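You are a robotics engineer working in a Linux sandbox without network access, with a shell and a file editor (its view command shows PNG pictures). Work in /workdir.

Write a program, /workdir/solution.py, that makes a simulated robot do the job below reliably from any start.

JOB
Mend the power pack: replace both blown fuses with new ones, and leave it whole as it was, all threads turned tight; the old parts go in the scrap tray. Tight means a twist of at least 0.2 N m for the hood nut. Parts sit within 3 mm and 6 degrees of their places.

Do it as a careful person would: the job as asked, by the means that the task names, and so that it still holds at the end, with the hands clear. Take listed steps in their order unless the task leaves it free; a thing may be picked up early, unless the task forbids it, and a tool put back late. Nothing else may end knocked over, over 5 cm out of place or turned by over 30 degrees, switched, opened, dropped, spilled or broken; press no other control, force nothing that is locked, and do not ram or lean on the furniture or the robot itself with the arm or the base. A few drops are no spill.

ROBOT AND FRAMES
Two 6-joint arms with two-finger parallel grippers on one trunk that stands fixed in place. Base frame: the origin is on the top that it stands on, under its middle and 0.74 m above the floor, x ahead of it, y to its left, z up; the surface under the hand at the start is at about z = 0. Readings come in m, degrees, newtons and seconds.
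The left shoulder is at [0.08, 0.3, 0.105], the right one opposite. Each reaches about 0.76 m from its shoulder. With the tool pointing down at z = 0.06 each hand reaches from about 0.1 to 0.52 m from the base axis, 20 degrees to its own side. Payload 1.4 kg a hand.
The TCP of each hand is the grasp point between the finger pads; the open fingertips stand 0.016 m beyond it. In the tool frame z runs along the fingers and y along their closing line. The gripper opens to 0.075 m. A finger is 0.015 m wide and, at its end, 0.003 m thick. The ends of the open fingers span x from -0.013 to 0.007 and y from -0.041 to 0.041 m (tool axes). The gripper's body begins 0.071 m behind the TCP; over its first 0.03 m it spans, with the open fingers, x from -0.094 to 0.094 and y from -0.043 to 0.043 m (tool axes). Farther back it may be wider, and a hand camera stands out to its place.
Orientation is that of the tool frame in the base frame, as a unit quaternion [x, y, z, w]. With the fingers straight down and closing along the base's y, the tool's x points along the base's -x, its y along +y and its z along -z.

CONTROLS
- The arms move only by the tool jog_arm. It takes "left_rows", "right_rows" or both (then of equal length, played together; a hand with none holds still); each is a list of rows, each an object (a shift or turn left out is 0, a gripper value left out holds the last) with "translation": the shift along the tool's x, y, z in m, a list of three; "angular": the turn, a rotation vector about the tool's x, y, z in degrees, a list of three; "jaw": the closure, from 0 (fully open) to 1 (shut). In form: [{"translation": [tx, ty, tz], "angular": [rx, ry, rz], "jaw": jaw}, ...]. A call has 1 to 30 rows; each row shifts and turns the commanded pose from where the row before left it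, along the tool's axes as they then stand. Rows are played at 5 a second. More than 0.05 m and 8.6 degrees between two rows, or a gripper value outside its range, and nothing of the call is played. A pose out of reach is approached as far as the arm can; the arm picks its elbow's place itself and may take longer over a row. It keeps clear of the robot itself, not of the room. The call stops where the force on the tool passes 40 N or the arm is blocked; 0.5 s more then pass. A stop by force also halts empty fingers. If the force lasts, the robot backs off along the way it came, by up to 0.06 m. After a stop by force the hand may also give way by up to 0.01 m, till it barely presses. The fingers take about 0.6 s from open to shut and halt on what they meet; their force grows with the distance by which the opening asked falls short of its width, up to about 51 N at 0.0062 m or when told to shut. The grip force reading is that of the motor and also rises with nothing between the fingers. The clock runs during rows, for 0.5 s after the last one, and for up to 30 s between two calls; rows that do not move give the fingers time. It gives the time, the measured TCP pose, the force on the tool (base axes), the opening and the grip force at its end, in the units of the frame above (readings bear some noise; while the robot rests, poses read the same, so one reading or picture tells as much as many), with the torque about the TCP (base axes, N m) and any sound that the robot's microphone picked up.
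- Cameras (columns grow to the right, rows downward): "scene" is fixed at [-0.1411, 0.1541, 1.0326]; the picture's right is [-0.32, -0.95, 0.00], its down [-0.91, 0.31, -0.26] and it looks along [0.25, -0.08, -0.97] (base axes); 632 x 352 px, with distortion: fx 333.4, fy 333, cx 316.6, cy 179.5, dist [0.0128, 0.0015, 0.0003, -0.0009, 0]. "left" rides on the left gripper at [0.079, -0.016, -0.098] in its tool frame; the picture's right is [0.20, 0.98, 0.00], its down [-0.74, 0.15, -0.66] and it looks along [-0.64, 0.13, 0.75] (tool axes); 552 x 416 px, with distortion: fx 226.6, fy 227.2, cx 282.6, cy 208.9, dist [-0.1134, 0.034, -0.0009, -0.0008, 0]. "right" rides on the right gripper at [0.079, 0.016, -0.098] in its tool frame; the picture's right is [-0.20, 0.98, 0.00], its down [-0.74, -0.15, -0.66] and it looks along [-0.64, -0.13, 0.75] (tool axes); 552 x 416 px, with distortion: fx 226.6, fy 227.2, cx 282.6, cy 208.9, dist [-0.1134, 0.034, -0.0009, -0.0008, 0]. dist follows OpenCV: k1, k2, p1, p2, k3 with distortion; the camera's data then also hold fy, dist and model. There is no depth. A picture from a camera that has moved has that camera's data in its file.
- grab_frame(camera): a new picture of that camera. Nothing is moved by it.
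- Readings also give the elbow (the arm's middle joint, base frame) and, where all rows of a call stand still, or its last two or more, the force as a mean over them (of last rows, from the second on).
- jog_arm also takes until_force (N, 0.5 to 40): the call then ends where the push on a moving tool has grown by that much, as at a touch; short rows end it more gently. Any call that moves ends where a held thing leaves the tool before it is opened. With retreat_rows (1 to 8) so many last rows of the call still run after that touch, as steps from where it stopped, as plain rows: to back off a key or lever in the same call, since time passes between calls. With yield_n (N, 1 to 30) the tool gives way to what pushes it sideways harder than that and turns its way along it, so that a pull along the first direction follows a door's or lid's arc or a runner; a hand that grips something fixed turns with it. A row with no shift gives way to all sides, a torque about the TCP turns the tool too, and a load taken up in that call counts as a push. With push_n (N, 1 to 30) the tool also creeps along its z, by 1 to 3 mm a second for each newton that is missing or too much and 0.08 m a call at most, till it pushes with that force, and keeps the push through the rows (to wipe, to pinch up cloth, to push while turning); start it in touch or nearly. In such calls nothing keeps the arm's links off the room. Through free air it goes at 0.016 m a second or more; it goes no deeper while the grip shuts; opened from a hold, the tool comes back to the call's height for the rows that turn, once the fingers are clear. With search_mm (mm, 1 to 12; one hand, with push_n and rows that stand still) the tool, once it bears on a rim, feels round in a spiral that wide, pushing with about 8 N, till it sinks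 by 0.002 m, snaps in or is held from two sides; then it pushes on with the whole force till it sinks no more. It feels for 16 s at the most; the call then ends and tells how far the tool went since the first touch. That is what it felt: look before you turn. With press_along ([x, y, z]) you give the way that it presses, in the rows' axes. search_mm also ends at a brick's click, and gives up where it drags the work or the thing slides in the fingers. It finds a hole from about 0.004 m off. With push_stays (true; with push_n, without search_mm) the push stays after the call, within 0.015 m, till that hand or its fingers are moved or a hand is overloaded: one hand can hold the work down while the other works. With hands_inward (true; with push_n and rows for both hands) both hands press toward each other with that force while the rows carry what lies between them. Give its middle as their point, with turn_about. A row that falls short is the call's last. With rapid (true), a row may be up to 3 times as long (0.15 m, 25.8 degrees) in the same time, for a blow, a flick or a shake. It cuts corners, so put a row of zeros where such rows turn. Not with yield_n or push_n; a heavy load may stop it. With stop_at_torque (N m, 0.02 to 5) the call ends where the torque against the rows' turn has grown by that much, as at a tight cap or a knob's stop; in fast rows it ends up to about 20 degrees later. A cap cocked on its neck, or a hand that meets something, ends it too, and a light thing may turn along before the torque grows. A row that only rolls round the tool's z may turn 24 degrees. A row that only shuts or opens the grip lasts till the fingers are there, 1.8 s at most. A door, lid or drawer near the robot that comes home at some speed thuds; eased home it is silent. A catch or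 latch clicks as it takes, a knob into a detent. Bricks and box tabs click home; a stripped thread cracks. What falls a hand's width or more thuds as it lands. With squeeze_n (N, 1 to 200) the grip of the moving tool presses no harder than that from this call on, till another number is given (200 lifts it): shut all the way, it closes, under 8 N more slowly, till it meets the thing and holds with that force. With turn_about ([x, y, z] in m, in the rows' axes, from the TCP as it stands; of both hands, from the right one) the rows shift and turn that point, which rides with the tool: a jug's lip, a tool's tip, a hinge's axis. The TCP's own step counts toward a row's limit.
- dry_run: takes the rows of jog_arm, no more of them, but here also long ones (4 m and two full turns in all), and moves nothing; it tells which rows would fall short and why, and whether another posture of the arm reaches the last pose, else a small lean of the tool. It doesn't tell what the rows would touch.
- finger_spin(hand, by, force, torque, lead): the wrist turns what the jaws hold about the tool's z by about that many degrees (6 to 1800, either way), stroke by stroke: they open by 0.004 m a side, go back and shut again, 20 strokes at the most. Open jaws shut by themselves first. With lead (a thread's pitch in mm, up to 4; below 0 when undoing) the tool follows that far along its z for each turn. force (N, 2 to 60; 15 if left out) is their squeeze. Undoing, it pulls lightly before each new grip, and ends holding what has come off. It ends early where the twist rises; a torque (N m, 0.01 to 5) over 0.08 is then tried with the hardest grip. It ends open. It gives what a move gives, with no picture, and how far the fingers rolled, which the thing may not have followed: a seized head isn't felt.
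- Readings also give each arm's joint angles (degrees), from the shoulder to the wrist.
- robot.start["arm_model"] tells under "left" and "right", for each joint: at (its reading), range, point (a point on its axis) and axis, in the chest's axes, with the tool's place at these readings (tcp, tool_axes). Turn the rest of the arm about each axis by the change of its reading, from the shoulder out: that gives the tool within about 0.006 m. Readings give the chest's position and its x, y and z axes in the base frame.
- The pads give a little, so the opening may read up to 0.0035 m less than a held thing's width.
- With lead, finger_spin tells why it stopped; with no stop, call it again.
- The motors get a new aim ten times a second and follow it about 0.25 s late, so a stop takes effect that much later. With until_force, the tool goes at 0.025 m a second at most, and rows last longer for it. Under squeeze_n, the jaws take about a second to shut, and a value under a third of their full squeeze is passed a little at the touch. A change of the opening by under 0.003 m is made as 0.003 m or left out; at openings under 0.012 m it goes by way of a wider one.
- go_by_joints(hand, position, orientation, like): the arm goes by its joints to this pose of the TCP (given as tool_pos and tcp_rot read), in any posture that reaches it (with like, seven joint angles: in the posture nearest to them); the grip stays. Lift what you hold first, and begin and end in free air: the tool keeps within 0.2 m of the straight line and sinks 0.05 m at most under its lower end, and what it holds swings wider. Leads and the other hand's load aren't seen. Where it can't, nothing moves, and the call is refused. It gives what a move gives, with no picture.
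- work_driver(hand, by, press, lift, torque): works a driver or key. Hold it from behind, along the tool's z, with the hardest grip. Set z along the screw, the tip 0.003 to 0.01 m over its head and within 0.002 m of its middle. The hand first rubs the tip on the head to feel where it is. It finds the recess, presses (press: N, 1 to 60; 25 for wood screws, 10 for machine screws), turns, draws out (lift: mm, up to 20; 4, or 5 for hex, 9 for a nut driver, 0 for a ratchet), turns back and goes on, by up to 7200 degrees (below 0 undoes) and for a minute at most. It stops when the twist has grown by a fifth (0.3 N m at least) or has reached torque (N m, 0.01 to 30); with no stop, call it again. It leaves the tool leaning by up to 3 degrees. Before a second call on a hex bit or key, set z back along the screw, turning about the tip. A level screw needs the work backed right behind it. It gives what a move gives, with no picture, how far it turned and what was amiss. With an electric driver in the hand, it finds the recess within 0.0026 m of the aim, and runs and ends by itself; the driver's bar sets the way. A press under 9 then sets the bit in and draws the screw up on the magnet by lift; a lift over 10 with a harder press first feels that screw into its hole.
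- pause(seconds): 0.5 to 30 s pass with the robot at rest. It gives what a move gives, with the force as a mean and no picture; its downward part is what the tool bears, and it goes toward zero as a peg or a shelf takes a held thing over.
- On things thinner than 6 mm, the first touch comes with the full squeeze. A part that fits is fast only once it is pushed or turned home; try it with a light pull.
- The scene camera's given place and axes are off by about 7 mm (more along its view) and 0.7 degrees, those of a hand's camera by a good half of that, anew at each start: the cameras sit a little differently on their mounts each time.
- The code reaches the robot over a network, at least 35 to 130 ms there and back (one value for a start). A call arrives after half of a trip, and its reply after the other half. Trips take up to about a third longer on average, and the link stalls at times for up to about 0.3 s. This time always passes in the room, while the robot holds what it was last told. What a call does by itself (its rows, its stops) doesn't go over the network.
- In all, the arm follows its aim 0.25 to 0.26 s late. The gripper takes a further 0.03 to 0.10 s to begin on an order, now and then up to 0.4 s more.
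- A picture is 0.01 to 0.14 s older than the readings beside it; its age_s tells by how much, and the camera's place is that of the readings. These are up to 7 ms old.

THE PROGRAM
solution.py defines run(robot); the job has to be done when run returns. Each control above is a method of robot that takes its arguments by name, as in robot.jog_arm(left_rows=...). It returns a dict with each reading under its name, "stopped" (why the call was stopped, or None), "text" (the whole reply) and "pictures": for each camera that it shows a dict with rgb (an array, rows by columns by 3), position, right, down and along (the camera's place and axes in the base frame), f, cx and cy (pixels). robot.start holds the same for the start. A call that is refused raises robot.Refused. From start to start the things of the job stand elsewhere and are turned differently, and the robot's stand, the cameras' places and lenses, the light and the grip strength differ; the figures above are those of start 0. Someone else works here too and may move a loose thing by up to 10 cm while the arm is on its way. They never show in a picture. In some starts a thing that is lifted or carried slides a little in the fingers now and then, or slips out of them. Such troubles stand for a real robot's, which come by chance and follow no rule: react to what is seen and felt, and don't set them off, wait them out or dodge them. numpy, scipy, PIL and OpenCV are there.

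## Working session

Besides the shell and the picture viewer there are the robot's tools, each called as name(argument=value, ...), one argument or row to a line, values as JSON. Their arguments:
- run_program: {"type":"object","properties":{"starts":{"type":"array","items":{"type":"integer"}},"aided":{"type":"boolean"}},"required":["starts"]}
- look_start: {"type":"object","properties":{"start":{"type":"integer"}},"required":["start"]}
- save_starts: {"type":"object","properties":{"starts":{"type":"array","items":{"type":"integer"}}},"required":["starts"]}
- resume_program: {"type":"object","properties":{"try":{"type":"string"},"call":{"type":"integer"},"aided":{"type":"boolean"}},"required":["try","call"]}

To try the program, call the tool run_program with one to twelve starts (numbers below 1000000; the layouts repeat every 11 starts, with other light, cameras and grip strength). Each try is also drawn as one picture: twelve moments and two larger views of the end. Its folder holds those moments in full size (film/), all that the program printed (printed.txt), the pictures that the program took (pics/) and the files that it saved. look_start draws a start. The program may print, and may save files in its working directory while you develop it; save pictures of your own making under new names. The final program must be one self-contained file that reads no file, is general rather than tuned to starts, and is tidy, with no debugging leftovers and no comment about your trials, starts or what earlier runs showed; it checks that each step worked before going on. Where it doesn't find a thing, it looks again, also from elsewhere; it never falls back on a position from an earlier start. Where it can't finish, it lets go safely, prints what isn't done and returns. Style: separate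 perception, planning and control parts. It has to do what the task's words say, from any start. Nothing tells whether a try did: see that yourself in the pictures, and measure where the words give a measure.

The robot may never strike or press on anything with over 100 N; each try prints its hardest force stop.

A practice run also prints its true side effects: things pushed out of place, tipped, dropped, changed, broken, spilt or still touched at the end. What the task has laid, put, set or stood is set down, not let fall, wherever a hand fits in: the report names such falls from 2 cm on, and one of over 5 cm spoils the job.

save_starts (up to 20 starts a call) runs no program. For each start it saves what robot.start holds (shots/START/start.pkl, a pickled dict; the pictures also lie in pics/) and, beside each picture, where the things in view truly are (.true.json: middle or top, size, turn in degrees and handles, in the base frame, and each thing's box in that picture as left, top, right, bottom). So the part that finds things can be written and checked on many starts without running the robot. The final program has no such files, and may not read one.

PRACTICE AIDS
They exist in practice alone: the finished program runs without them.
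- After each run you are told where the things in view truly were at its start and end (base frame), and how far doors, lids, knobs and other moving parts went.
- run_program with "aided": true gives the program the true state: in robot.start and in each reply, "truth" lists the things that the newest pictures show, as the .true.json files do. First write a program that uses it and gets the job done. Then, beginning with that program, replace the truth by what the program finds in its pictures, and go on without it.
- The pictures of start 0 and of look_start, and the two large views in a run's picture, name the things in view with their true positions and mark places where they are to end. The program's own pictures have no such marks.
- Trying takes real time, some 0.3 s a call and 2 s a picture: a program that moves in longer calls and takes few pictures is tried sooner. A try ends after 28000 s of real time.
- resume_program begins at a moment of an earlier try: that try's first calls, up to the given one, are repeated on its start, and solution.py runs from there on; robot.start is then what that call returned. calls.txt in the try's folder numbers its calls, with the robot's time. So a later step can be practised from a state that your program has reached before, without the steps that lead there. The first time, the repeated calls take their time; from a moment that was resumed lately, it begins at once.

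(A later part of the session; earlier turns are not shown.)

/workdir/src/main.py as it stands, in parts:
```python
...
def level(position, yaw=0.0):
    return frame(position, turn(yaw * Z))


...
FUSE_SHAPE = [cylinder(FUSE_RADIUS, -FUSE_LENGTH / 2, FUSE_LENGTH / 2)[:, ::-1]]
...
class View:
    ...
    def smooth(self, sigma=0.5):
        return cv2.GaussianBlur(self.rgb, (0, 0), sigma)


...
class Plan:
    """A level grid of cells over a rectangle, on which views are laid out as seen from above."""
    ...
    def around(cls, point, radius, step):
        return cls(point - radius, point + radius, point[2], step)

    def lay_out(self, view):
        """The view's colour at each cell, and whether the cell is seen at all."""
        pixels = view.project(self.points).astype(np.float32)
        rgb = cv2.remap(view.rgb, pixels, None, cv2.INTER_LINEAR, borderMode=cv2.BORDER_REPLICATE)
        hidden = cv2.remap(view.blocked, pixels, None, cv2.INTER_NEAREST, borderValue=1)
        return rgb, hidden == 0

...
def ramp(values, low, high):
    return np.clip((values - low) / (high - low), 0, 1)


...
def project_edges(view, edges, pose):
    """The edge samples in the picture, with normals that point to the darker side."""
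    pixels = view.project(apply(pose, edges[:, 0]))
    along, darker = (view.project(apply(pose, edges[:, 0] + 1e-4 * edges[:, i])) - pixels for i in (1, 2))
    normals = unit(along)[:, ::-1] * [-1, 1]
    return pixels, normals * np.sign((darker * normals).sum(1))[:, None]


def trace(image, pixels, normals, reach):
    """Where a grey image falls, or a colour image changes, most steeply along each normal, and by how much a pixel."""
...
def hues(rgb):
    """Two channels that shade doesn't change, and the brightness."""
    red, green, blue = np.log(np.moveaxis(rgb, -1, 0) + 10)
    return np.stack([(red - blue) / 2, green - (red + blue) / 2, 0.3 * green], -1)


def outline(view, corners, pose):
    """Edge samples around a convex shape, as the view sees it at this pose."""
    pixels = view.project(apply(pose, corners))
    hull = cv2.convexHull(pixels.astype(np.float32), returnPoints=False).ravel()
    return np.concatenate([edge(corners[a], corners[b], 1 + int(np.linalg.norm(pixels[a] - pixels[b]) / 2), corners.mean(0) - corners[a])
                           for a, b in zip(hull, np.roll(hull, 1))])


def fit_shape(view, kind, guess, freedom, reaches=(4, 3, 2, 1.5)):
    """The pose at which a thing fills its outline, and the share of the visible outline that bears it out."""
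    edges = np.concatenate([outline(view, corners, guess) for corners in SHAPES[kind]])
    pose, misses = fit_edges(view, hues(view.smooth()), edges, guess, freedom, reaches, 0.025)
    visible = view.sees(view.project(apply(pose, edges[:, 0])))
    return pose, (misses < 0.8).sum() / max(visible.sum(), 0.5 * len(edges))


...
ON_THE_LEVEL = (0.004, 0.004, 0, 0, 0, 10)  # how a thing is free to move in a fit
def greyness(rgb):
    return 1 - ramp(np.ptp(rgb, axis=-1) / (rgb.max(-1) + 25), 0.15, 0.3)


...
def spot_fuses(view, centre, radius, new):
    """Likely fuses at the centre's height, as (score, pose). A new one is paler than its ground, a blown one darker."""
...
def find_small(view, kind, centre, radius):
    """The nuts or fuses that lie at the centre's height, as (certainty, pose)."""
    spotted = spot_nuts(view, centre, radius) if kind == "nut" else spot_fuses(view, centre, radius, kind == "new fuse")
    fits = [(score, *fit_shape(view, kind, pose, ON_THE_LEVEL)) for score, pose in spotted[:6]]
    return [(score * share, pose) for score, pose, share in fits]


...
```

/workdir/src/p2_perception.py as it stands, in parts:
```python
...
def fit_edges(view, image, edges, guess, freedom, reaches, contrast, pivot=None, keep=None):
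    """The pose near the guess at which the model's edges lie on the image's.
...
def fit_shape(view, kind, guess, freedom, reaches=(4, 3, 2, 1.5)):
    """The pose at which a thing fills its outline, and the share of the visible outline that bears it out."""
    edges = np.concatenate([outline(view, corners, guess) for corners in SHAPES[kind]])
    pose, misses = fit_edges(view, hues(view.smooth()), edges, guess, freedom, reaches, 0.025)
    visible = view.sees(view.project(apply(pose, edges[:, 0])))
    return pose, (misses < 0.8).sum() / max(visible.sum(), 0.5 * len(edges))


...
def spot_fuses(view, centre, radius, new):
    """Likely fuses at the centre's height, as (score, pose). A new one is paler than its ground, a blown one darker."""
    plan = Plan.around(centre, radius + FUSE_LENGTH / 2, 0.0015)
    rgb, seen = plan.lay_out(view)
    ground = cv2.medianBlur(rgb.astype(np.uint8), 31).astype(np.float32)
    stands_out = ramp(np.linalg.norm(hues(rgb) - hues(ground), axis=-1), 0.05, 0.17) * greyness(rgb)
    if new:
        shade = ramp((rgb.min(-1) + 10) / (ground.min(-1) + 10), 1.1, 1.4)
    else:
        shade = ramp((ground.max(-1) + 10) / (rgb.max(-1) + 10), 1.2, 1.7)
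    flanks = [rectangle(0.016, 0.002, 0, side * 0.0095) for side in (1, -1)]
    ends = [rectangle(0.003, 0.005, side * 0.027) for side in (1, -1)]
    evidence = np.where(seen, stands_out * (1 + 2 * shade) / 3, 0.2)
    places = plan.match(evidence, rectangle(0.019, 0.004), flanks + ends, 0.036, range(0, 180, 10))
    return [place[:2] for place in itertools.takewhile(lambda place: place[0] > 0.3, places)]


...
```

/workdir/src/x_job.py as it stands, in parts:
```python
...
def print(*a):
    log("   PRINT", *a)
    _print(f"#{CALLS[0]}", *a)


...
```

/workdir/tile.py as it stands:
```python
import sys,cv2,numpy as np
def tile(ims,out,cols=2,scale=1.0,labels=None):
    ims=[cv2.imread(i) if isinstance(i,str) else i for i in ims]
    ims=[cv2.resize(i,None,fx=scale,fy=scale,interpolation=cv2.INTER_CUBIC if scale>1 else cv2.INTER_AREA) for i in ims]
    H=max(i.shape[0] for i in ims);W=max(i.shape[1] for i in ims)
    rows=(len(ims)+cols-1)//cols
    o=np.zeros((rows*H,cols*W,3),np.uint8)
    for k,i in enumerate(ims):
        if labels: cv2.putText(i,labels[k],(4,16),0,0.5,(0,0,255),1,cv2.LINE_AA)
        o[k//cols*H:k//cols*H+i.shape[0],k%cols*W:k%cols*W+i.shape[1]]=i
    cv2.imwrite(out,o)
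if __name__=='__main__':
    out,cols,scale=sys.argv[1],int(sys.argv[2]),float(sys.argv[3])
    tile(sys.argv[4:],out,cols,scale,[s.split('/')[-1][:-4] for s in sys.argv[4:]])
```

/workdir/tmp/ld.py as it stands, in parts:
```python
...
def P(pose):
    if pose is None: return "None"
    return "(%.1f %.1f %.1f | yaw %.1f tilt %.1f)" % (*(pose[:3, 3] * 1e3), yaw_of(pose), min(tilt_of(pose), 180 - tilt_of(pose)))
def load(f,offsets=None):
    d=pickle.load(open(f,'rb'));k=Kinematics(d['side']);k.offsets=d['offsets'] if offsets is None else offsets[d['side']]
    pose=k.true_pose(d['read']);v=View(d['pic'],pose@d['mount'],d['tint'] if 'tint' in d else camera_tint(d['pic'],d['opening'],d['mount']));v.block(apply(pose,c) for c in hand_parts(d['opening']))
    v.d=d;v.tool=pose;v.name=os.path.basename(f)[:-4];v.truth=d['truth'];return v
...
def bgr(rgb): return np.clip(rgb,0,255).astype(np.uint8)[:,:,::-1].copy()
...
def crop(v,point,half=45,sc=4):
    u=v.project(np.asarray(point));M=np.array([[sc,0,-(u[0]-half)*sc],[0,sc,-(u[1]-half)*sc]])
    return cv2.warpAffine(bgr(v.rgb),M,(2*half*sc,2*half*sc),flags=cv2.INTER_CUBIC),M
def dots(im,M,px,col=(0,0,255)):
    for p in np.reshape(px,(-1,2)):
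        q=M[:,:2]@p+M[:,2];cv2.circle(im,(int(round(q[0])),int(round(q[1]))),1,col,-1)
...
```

```bash
cd /workdir/src && cat dev_wrap.py x_job.py rs.sh build.py; cat ../tmp/ld.py ../tmp/sh.py; nproc; ls ../runs | tail -12
```

```text
# ---------------------------------------------------------------- development wrapper
import glob, os, pickle, time, traceback
np.set_printoptions(precision=4, suppress=True, linewidth=200)
CALLS = [0]
TRUTH = [None]


def log(*a):
    with open("log.txt", "a") as f:
        f.write(" ".join(map(str, a)) + "\n")


def P(pose):
    if pose is None:
        return "None"
    return "(%.1f %.1f %.1f | yaw %.1f tilt %.1f)" % (*(pose[:3, 3] * 1e3), yaw_of(pose), min(tilt_of(pose), 180 - tilt_of(pose)))


class Proxy:
    def __init__(self, robot):
        self._r = robot
        self.start, self.Refused = robot.start, robot.Refused
        TRUTH[0] = robot.start.get("truth")

    def __getattr__(self, name):
        def call(**kw):
            r = getattr(self._r, name)(**kw)
            CALLS[0] += 1
            self.last = r
            if r.get("truth") is not None:
                TRUTH[0] = r["truth"]
            if name == "dry_run" and "fall short" in r["text"]:
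                log("   dry:", r["text"][:200])
            return r
        return call


_play, _look = Arm.play, Arm.look


def play(self, aims, opening=None, **options):
    import sys
    names, f = [], sys._getframe(1)
    while f is not None and len(names) < 4:
        if not f.f_code.co_name.startswith(("<", "_wrapped")):
            names.append(f.f_code.co_name)
        f = f.f_back
    try:
        return _play(self, aims, opening, **options)
    finally:
        r, s = self.robot.last, self.side
        f1 = lambda v: " ".join("%.1f" % x for x in v)
        p = self.pose
        log(f"#{CALLS[0]} {s[0]} {'<'.join(names[:3])} {len(aims)} ({f1(p[:3, 3] * 1e3)} y{wrapped(yaw_of(p) - 180):.0f} t{180 - tilt_of(p):.1f}) lag", f1((aims[-1][:3, 3] - self.read[:3, 3]) * 1e3),
            "/ %.1f" % turn_between(self.read, aims[-1])[2], "Fz", r[s + "_force"][2], "Tz", r[s + "_ft_torque"][2], "w%.1f g%.0f" % (self.opening * 1e3, r[s + "_grasp_force"]),
            r["stopped"] or "", r.get("heard", ""))


def look(self):
    import sys
    view = _look(self)
    r = self.robot.last
    tag = sys._getframe(1).f_code.co_name
    view.truth, view.name = r.get("truth"), f"{CALLS[0]:03d}_{self.side[0]}_{tag}"
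    pickle.dump({"pic": r["pictures"][self.side], "truth": r.get("truth"), "side": self.side, "read": self.read, "mount": self.mount,
                 "offsets": self.kinematics.offsets.copy(), "opening": self.opening, "tint": self.tint, "pose": self.pose,
                 "held": None if self.held is None else self.held.kind, "hold": self.hold}, open(view.name + ".pkl", "wb"))
    log("   look", view.name)
    return view


Arm.play, Arm.look = play, look


def traced(owner, name, show=lambda out: out):
    inner = owner[name] if isinstance(owner, dict) else getattr(owner, name)

    def _wrapped(*a, **k):
        t = time.process_time()
        out = inner(*a, **k)
        log(f"   {name} ->", show(out), "%.2fs" % (time.process_time() - t))
        return out
    if isinstance(owner, dict):
        owner[name] = _wrapped
    else:
        setattr(owner, name, _wrapped)


for _n in ("find_hood", "find_board", "calibrate_joints"):
    traced(globals(), _n, P)


def dump_state(state, name):
    class Out(pickle.Pickler):
        def persistent_id(self, o):
            if isinstance(o, Proxy):
                return "robot"
            if isinstance(o, type) and globals().get(o.__name__) is o and o.__module__ == Proxy.__module__:
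                return o.__name__
    with open(name, "wb") as f:
        Out(f).dump(state)


def load_state(name, robot):
    class In(pickle.Unpickler):
        def persistent_load(self, key):
            return robot if key == "robot" else globals()[key]
    return In(open(name, "rb")).load()
ATTEMPTS = 4
_print = print


def print(*a):
    log("   PRINT", *a)
    _print(f"#{CALLS[0]}", *a)


RESUME = '/workdir/runs/032_start6/step4_117.p'
traced(globals(), "fit_shape", lambda o: "%s %.2f" % (P(o[0]), o[1])) if 0 else None
traced(Job, "slide_of_held", lambda o: "%.1f" % (o * 1e3))
traced(NutWork, "do_up")
traced(ClipWork, "push_in")
_sees = Job.sees


def sees(self, thing, views, radius=None):
    ok = _sees(self, thing, views, radius)
    log("   sees", thing.kind, ok, thing.place, P(thing.pose))
    return ok


Job.sees = sees
traced(Job, "sees_tray")
traced(Job, "approach", lambda o: (o[0].side, o[1]))
traced(Arm, "touch", lambda o: "%.1f" % (o * 1e3))


def show_truth():
    if TRUTH[0]:
        log("   TRUTH", *["%s%s%s/%s" % (o["name"].replace("power pack ", "").replace(" ", ""), [round(x * 1e3) for x in o["centre"]], o["yaw"], o["tilt"])
                          for o in TRUTH[0] if "centre" in o and "leaflet" not in o["name"]])


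def run(robot):
    robot = Proxy(robot)
    first = 0
    if RESUME:
        job, first, CALLS[0] = load_state(RESUME, robot)
    else:
        job = Job(robot)
    try:
        for i, (what, how, *things) in enumerate(job.steps()):
            if i < first:
                continue
            views, job.views = job.views, job.views if i < 3 else []
            dump_state((job, i, CALLS[0]), f"step{i}_{CALLS[0]}.p")
            job.views = views
            log("=====", i, what, "call", CALLS[0])
            ok = job.attempt(what, how, *things)
            show_truth()
            if not ok:
                print("FAILED", i, what)
                return
        job.attempt("finish", job.finish)
        print("done", CALLS[0])
    except Exception:
        print("step", i, traceback.format_exc()[-500:])
#!/bin/bash
# usage: rs.sh RUN STEP   (no args: no resume)
cd /workdir/src
if [ -z "$1" ]; then sed -i 's|^RESUME = .*|RESUME = None|' x_job.py; else f=$(ls /workdir/runs/$1*/step$2_*.p | tail -1); echo $f; sed -i "s|^RESUME = .*|RESUME = '$f'|" x_job.py; fi
python3 build.py x_job.py
import glob,sys,os
os.chdir('/workdir/src')
s=''.join(open(f).read() for f in sorted(glob.glob('p[0-9]_*.py'))).rstrip()+'\n'
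open('main.py','w').write(s)
if 'final' in sys.argv: open('/workdir/solution.py','w').write(s)
elif len(sys.argv)>1: open('/workdir/solution.py','w').write(s+open('dev_wrap.py').read()+'\n'+open(sys.argv[1]).read())
import sys,time,json,glob,pickle,os; sys.path.insert(0,'/workdir/src'); sys.path.insert(0,'/workdir')
from main import *
from tile import tile
np.set_printoptions(precision=4,suppress=True,linewidth=170)
def P(pose):
    if pose is None: return "None"
    return "(%.1f %.1f %.1f | yaw %.1f tilt %.1f)" % (*(pose[:3, 3] * 1e3), yaw_of(pose), min(tilt_of(pose), 180 - tilt_of(pose)))
def load(f,offsets=None):
    d=pickle.load(open(f,'rb'));k=Kinematics(d['side']);k.offsets=d['offsets'] if offsets is None else offsets[d['side']]
    pose=k.true_pose(d['read']);v=View(d['pic'],pose@d['mount'],d['tint'] if 'tint' in d else camera_tint(d['pic'],d['opening'],d['mount']));v.block(apply(pose,c) for c in hand_parts(d['opening']))
    v.d=d;v.tool=pose;v.name=os.path.basename(f)[:-4];v.truth=d['truth'];return v
def survey_views(run,cal=True):
    pack,off=pickle.load(open(run+'/calib.p','rb'))
    return pack,[load(f,off if cal else {'left':np.zeros(6),'right':np.zeros(6)}) for f in sorted(glob.glob(run+'/*_run.pkl'))]
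def bgr(rgb): return np.clip(rgb,0,255).astype(np.uint8)[:,:,::-1].copy()
def truth(v,name):
    return [level(t['centre'],t['yaw']) for t in v.truth if t['name']==name and 'centre' in t]
TP=level((0.135,-0.06,0),-90)
def truth_in(v,name,pack): return [pack@inverse(TP)@t for t in truth(v,name)]
def crop(v,point,half=45,sc=4):
    u=v.project(np.asarray(point));M=np.array([[sc,0,-(u[0]-half)*sc],[0,sc,-(u[1]-half)*sc]])
    return cv2.warpAffine(bgr(v.rgb),M,(2*half*sc,2*half*sc),flags=cv2.INTER_CUBIC),M
def dots(im,M,px,col=(0,0,255)):
    for p in np.reshape(px,(-1,2)):
        q=M[:,:2]@p+M[:,2];cv2.circle(im,(int(round(q[0])),int(round(q[1]))),1,col,-1)
def true_world(vs,pack):
    w=World(pack=pack);w.things.append(Thing('hood',pack));fs={}
    for v in vs:
        for t in truth_in(v,'scrap tray',pack): w.tray=shifted(t,-t[2,3]*Z)
        for t in truth_in(v,'fuse rest',pack): w.rest=shifted(t,-t[2,3]*Z)
        for t in truth_in(v,'power pack leaflet',pack): w.leaflet=shifted(t,-t[2,3]*Z)@frame((0,-0.096,0))
        for t in truth_in(v,'new fuse',pack): fs[tuple(t[:3,3].round(3))]=t
    w.fuses=list(fs.values());return w
def rel(a,b):
    if a is None: return 'None'
    d=inverse(b)@a;return '(%5.1f %5.1f %5.1f %5.1f)'%(*(d[:3,3]*1e3),(yaw_of(d)+90)%180-90)
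# usage: sh.py run cols scale crop(x0,y0,x1,y1)|- prefixes...
from ld import *
run=glob.glob('/workdir/runs/'+sys.argv[1]+'*')[0];c=eval(sys.argv[4]) if sys.argv[4]!='-' else (0,0,552,416)
fs=[f for n in sys.argv[5:] for f in sorted(glob.glob(f'{run}/{n}*.pkl'))]
tile([bgr(load(f).rgb)[c[1]:c[3],c[0]:c[2]].copy() for f in fs],'/workdir/tmp/a.png',int(sys.argv[2]),float(sys.argv[3]),[os.path.basename(f)[:-4] for f in fs])
2
029_start17
029_start18
029_start19
029_start20
029_start21
030_start6
031_start6
032_start6
033_start6
034_start6
035_start6
036_start6
```

```bash
cd /workdir/tmp && ls ../runs/036_start6/*.pkl | tail -22 | xargs -n1 basename | tr '\n' ' '; cat > t22.py <<'E'
from ld import *
ims=[]
for n in ('218','223','226','229'):
    v=load(glob.glob(f'/workdir/runs/036_start6/{n}*.pkl')[0])
    job=None
    pack=level((0.135,-0.06,0),-90)
    ts=[t for t in v.truth if t['name']=='blown fuse']
    print(n,[(t.get('centre'),t.get('yaw')) for t in ts])
    c=np.array([0.19,0.155,0.009])
    plan=Plan.around(c,0.075,0.0015);rgb,seen=plan.lay_out(v)
    ground = cv2.medianBlur(rgb.astype(np.uint8), 31).astype(np.float32)
    so=ramp(np.linalg.norm(hues(rgb) - hues(ground), axis=-1), 0.05, 0.17);g=greyness(rgb)
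    sh=ramp((ground.max(-1) + 10) / (rgb.max(-1) + 10), 1.2, 1.7)
    G=lambda a:np.dstack([(a*255).astype(np.uint8)]*3)
    ims+=[bgr(rgb),G(so),G(g),G(sh)]
    print(spot_fuses(v,c,0.06,False)[:1], find_small(v,'blown fuse',c,0.06)[:1])
tile(ims,'a.png',4,2.5)
E
python3 t22.py
```

```text
122_r_look_at_pack.pkl 183_r_set_down.pkl 186_r_look_at_pack.pkl 190_r_remove_hood.pkl 192_r_remove_hood.pkl 199_r_set_down.pkl 202_r_look_at_pack.pkl 207_l_look_at_pack.pkl 212_l_look_at_pack.pkl 218_l_tray_unmoved.pkl 223_l_set_down.pkl 226_l_search.pkl 229_l_search.pkl 232_l_search.pkl 235_l_search.pkl 238_l_search.pkl 241_l_search.pkl 218 [([0.194, 0.177, 0.063], -62.0), ([0.106, -0.089, 0.061], -90.0)]
[(np.float32(0.57031745), array([[-0.5  , -0.866,  0.   ,  0.222],
       [ 0.866, -0.5  ,  0.   ,  0.145],
       [ 0.   ,  0.   ,  1.   ,  0.009],
       [ 0.   ,  0.   ,  0.   ,  1.   ]]))] [(np.float64(0.17282346884409588), array([[-0.3331, -0.9429,  0.    ,  0.2212],
       [ 0.9429, -0.3331,  0.    ,  0.1467],
       [ 0.    ,  0.    ,  1.    ,  0.009 ],
       [ 0.    ,  0.    ,  0.    ,  1.    ]]))]
223 [([0.195, 0.177, 0.009], -62.0), ([0.106, -0.089, 0.061], -90.0)]
[(np.float32(0.49191758), array([[-0.5   , -0.866 ,  0.    ,  0.1965],
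       [ 0.866 , -0.5   ,  0.    ,  0.178 ],
       [ 0.    ,  0.    ,  1.    ,  0.009 ],
       [ 0.    ,  0.    ,  0.    ,  1.    ]]))] [(np.float64(0.23980982042849064), array([[-0.4374, -0.8993,  0.    ,  0.1971],
       [ 0.8993, -0.4374,  0.    ,  0.1761],
       [ 0.    ,  0.    ,  1.    ,  0.009 ],
       [ 0.    ,  0.    ,  0.    ,  1.    ]]))]
226 [([0.195, 0.177, 0.009], -62.0), ([0.106, -0.089, 0.061], -90.0)]
[(np.float32(0.5075476), array([[-0.5  , -0.866,  0.   ,  0.198],
       [ 0.866, -0.5  ,  0.   ,  0.178],
       [ 0.   ,  0.   ,  1.   ,  0.009],
       [ 0.   ,  0.   ,  0.   ,  1.   ]]))] [(np.float64(0.2247710875102452), array([[-0.4245, -0.9054,  0.    ,  0.198 ],
       [ 0.9054, -0.4245,  0.    ,  0.1782],
       [ 0.    ,  0.    ,  1.    ,  0.009 ],
       [ 0.    ,  0.    ,  0.    ,  1.    ]]))]
229 [([0.195, 0.177, 0.009], -62.0), ([0.106, -0.089, 0.061], -90.0)]
[(np.float32(0.49605948), array([[-0.5  , -0.866,  0.   ,  0.201],
       [ 0.866, -0.5  ,  0.   ,  0.172],
       [ 0.   ,  0.   ,  1.   ,  0.009],
       [ 0.   ,  0.   ,  0.   ,  1.   ]]))] [(np.float64(0.14173127923692974), array([[-0.5307, -0.8476,  0.    ,  0.2009],
       [ 0.8476, -0.5307,  0.    ,  0.1724],
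       [ 0.    ,  0.    ,  1.    ,  0.009 ],
       [ 0.    ,  0.    ,  0.    ,  1.    ]]))]
```

View /workdir/tmp/a.png

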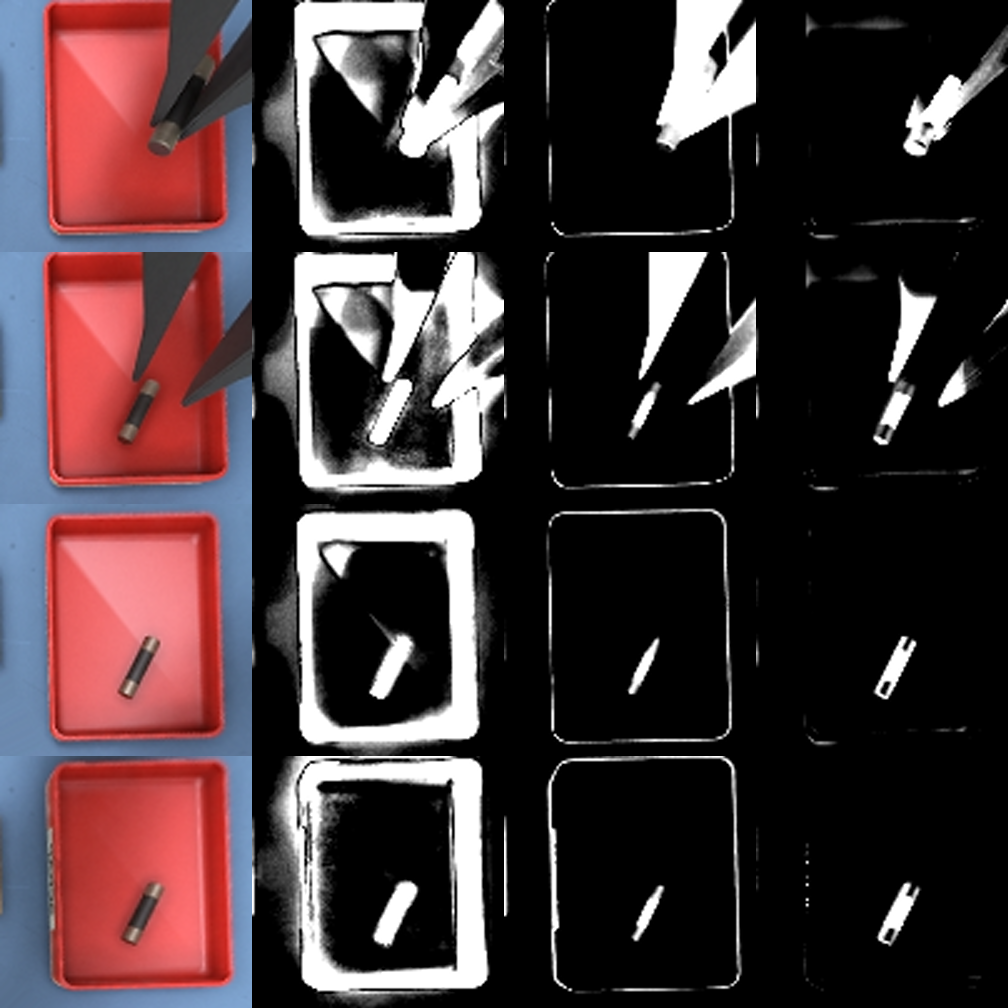

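```bash
cd /workdir/tmp && cat > t23.py <<'E'
from ld import *
ims=[]
for n in ('223','226','229','232'):
    v=load(glob.glob(f'/workdir/runs/036_start6/{n}*.pkl')[0])
    c=np.array([0.19,0.155,0.009])
    s=spot_fuses(v,c,0.06,False)
    if not s: continue
    pose,share=fit_shape(v,'blown fuse',s[0][1],ON_THE_LEVEL)
    print(n,P(pose),share)
    im,M=crop(v,pose[:3,3],30,8)
    e=outline(v,FUSE_SHAPE[0],pose);px,nr=project_edges(v,e,pose)
    f,st=trace(hues(v.smooth()),px,nr,1.5)
    dots(im,M,px,(0,255,0));dots(im,M,f,(255,255,0));ims.append(im)
    print(np.round(((f-px)*nr).sum(1),1))
tile(ims,'a.png',2,1)
E
python3 t23.py
```

```text
223 (197.1 176.1 9.0 | yaw 115.9 tilt 0.0) 0.4875
[ 1.5  0.2  0.4  0.   0.4  1.   1.4  1.   1.5  1.6  1.5  1.   1.4  1.   1.4  1.   1.4  1.6  1.   0.3  0.6  0.3  0.9  1.4  1.7  0.1  0.3  0.4  0.4  0.2  0.1  0.1  0.
  0.3  0.1  0.2  0.5  0.6  0.8  0.9  0.4  0.   0.2 -0.1  0.3  0.1  0.3  1.7  1.6  1.5  1.6  1.5  1.7  0.3  1.4  0.1  1.4 -0.   0.3  1.4  0.2  0.2  0.   0.5  0.8  1.1
  1.1  1.2  1.1  0.8  0.7  1.2  1.2  0.9  1.   1.7  1.2  1.5  1.6]
226 (198.0 178.2 9.0 | yaw 115.1 tilt 0.0) 0.44285714285714284
[ 1.7  0.4  0.4  1.7  0.8  1.   1.1  1.   1.2  1.2  1.3  1.3  1.5  1.4  1.4  1.6  1.6  1.4  1.6  1.8  0.6  0.7  0.6  0.6  0.2  1.   0.3  0.3  0.1 -0.1  0.1 -0.1  0.
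  0.1  0.2 -0.1  0.7  1.1  1.1  0.6 -0.4 -0.1 -0.1  0.1  0.2  0.2  0.1  0.2  0.2  0.3  0.4  1.6  1.8  0.2  0.1  0.9  0.8  0.8  0.8  1.2  1.1  1.   1.1  1.1  1.1  1.2
  1.   1.3  1.5]
229 (200.9 172.4 9.0 | yaw 122.1 tilt 0.0) 0.2857142857142857
[ 0.1  1.7  1.7  1.7  1.7  1.7  1.6  1.7  1.5  1.7  1.5  1.7  1.5  1.1  1.3  1.   0.7  0.2 -0.2  0.1 -0.2  1.7  1.8  1.7  1.7  1.7  1.8  1.8  1.8  1.8  1.7  1.8  1.8
  1.8  1.8  1.8  1.8  1.8  1.8  1.4  1.5  1.7  1.7  1.8  1.5  1.6  1.5  1.1  1.2  0.8  0.9 -0.3 -0.1 -0.4  0.2  1.8  1.7  1.7  1.6  1.7  0.1  0.2  0.  -0.  -0.   0.1
 -0.  -0.1 -0.4 -0.4]
```

View /workdir/tmp/a.png

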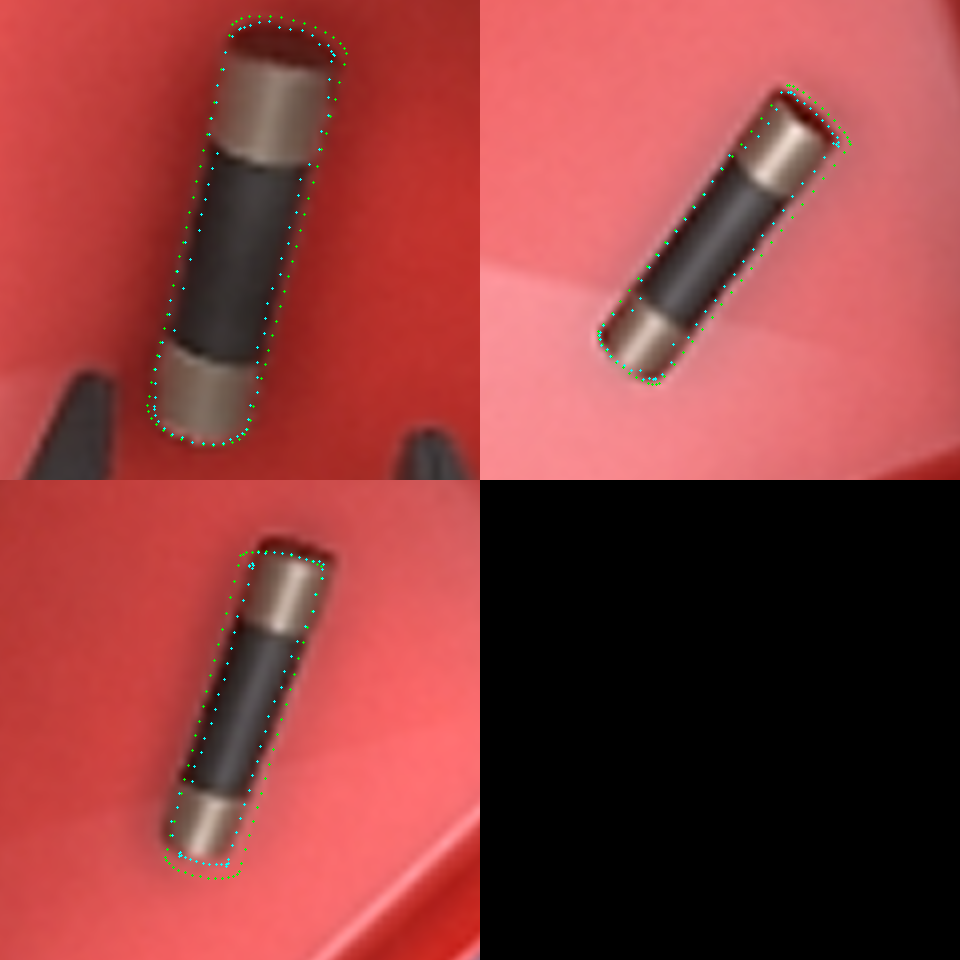

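```bash
cd /workdir/src && python3 - <<'E'
import re
s=open('p2_perception.py').read()
s=s.replace('''    pose, misses = fit_edges(view, hues(view.smooth()), edges, guess, freedom, reaches, 0.025)
''','''    image = view.smooth() / 200 if kind == "blown fuse" else hues(view.smooth())  # its dark sides mirror the ground's hue
    pose, misses = fit_edges(view, image, edges, guess, freedom, reaches, 0.025)
''')
s=s.replace('''0.05, 0.17) * greyness(rgb)
    if new:
        shade = ramp((rgb.min(-1) + 10) / (ground.min(-1) + 10), 1.1, 1.4)
    else:
        shade = ramp((ground.max(-1) + 10) / (rgb.max(-1) + 10), 1.2, 1.7)
''','''0.05, 0.17)
    if new:
        stands_out *= greyness(rgb)
        shade = ramp((rgb.min(-1) + 10) / (ground.min(-1) + 10), 1.1, 1.4)
    else:
        shade = ramp((ground.max(-1) + 10) / (rgb.max(-1) + 10), 1.0, 1.4)
''')
open('p2_perception.py','w').write(s)
E
python3 build.py; cd ../tmp; cat > t24.py <<'E'
from ld import *
for n in ('223','226','229','232','235','238','241'):
    v=load(glob.glob(f'/workdir/runs/036_start6/{n}*.pkl')[0])
    c=np.array([0.19,0.155,0.009])
    print(n,[(round(float(c),2),P(p)) for c,p in find_small(v,'blown fuse',c,0.2)])
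E
python3 t24.py; tail -45 ../runs/036_start6/log.txt | head -32 | cut -c1-200
```

```text
223 [(0.48, '(197.1 175.4 9.0 | yaw 115.7 tilt 0.0)'), (0.25, '(25.9 -47.2 9.0 | yaw 68.0 tilt 0.0)'), (0.13, '(95.5 43.0 9.0 | yaw 30.6 tilt 0.0)'), (0.08, '(79.0 36.1 9.0 | yaw 14.4 tilt 0.0)'), (0.22, '(100.8 74.8 9.0 | yaw 137.6 tilt 0.0)'), (0.15, '(144.2 48.6 9.0 | yaw 178.7 tilt 0.0)')]
226 [(0.84, '(197.8 177.3 9.0 | yaw 116.9 tilt 0.0)'), (0.42, '(174.9 -41.2 9.0 | yaw -0.7 tilt 0.0)'), (0.13, '(153.0 -53.9 9.0 | yaw 48.5 tilt 0.0)'), (0.16, '(188.3 -39.7 9.0 | yaw 123.5 tilt 0.0)'), (0.25, '(101.4 73.3 9.0 | yaw 140.2 tilt 0.0)'), (0.15, '(181.8 36.1 9.0 | yaw 145.8 tilt 0.0)')]
229 [(0.9, '(199.8 174.0 9.0 | yaw 116.5 tilt 0.0)'), (0.22, '(44.0 -10.0 9.0 | yaw 79.5 tilt 0.0)'), (0.2, '(8.9 4.5 9.0 | yaw 145.3 tilt 0.0)'), (0.16, '(45.6 9.0 9.0 | yaw 90.3 tilt 0.0)'), (0.2, '(101.4 68.1 9.0 | yaw 136.7 tilt 0.0)'), (0.25, '(413.3 7.2 9.0 | yaw 67.5 tilt 0.0)')]
232 [(0.36, '(138.1 -45.6 9.0 | yaw 67.9 tilt 0.0)'), (0.21, '(159.5 -30.8 9.0 | yaw -1.3 tilt 0.0)'), (0.13, '(194.1 13.7 9.0 | yaw 104.9 tilt 0.0)'), (0.04, '(139.0 -61.3 9.0 | yaw 102.7 tilt 0.0)'), (0.11, '(175.0 -32.7 9.0 | yaw 149.7 tilt 0.0)'), (0.19, '(389.0 -34.6 9.0 | yaw 72.3 tilt 0.0)')]
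235 [(0.86, '(196.3 175.8 9.0 | yaw 116.7 tilt 0.0)'), (0.28, '(392.9 29.7 9.0 | yaw 73.4 tilt 0.0)'), (0.2, '(73.9 318.3 9.0 | yaw 100.3 tilt 0.0)'), (0.23, '(91.6 279.7 9.0 | yaw 33.4 tilt 0.0)'), (0.06, '(97.2 213.5 9.0 | yaw 59.8 tilt 0.0)'), (0.16, '(72.6 269.9 9.0 | yaw 13.7 tilt 0.0)')]
238 [(0.74, '(194.5 178.2 9.0 | yaw 116.7 tilt 0.0)'), (0.14, '(383.5 7.1 9.0 | yaw 19.0 tilt 0.0)'), (0.18, '(379.5 -52.5 9.0 | yaw 133.4 tilt 0.0)'), (0.15, '(389.4 -38.8 9.0 | yaw 60.8 tilt 0.0)'), (0.13, '(397.8 12.2 9.0 | yaw -25.6 tilt 0.0)'), (0.13, '(203.2 160.7 9.0 | yaw 116.0 tilt 0.0)')]
241 [(0.15, '(49.1 -2.1 9.0 | yaw 78.9 tilt 0.0)'), (0.25, '(404.3 29.1 9.0 | yaw 71.1 tilt 0.0)'), (0.18, '(38.3 -23.6 9.0 | yaw 50.9 tilt 0.0)'), (0.12, '(9.5 -46.4 9.0 | yaw 90.2 tilt 0.0)'), (0.16, '(91.8 -34.5 9.0 | yaw -5.1 tilt 0.0)'), (0.18, '(107.3 -37.3 9.0 | yaw 167.0 tilt 0.0)')]
   look 218_l_tray_unmoved
   sees_tray -> True 0.15s
#219 l press<move<set_down 3 (196.4 177.8 32.9 y-63 t0.2) lag -1.9 -0.4 -1.0 / 0.3 Fz 1.2 Tz -0.02 w8.6 g51  
#220 l press<touch<set_down 5 (196.0 177.7 18.9 y-63 t0.2) lag -1.5 -0.3 -6.0 / 0.4 Fz 0.5 Tz 0.04 w8.6 g51 stopped in row 5 (left hand): the force on the tool changed by as much as was asked; the com
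   touch -> -1.0 0.00s
#221 l release<set_down<scrap_fuse 1 (196.1 177.4 18.8 y-63 t0.2) lag -0.1 0.3 0.1 / 0.0 Fz 1.1 Tz 0.0 w20.7 g0  
#222 l press<move<back_off 6 (195.6 178.3 64.9 y-63 t0.1) lag 0.4 -0.8 4.0 / 0.0 Fz -0.6 Tz 0.01 w20.7 g0  
   look 223_l_set_down
   sees blown fuse False tray (197.5 174.8 9.0 | yaw 116.6 tilt 0.0)
#225 l go<try_to_go<search 4 (211.9 188.4 159.2 y-36 t3.7) lag 1.8 -0.0 0.8 / 0.2 Fz -2.2 Tz -0.02 w20.7 g0  
   look 226_l_search
   sees blown fuse False None (197.5 174.8 9.0 | yaw 116.6 tilt 0.0)
#228 l go<try_to_go<search 5 (132.2 123.4 159.9 y-68 t4.0) lag -1.0 0.4 0.1 / -0.4 Fz -1.7 Tz -0.03 w20.7 g0  
   look 229_l_search
   sees blown fuse False None (197.5 174.8 9.0 | yaw 116.6 tilt 0.0)
#231 l go<try_to_go<search 7 (294.5 129.7 159.8 y-36 t3.8) lag 0.1 -0.2 0.2 / -0.2 Fz -0.6 Tz 0.04 w20.7 g0  
   look 232_l_search
   sees blown fuse False None (197.5 174.8 9.0 | yaw 116.6 tilt 0.0)
#234 l go<try_to_go<search 10 (214.3 187.8 160.1 y39 t4.3) lag -0.6 0.5 -0.1 / 0.4 Fz 1.0 Tz -0.05 w20.7 g0  
   look 235_l_search
   sees blown fuse False None (197.5 174.8 9.0 | yaw 116.6 tilt 0.0)
#237 l go<try_to_go<search 6 (247.6 285.7 159.3 y-4 t3.8) lag 1.9 1.0 0.7 / -0.1 Fz 0.3 Tz 0.06 w20.7 g0  
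   look 238_l_search
   sees blown fuse False None (197.5 174.8 9.0 | yaw 116.6 tilt 0.0)
#240 l go<try_to_go<search 10 (207.9 49.3 159.0 y-60 t3.8) lag -2.8 -0.5 1.0 / -0.4 Fz -3.1 Tz 0.05 w20.7 g0  
   look 241_l_search
   sees blown fuse True board (104.2 -98.3 51.0 | yaw 88.4 tilt 0.0)
   PRINT Trying to put the first blown fuse in the tray: no hand gets at the blown fuse.
#242 l stop_pressing<get_clear<attempt 1 (208.4 49.0 159.0 y-60 t3.9) lag -0.5 0.3 0.0 / 0.2 Fz 0.5 Tz -0.03 w20.7 g0  
#243 l release<get_clear<attempt 1 (208.4 49.1 158.6 y-60 t3.9) lag -0.5 0.2 0.4 / -0.0 Fz 0.3 Tz 0.02 w32.8 g0  
#244 r stop_pressing<get_clear<attempt 1 (255.4 -354.0 161.9 y-14 t0.9) lag -0.6 1.2 -0.9 / -0.5 Fz 0.1 Tz -0.03 w75.1 g0  
#245 r release<get_clear<attempt 1 (255.3 -354.0 161.9 y-14 t0.8) lag -0.5 1.2 -0.9 / -0.5 Fz -0.5 Tz 0.0 w75.1 g0  
```

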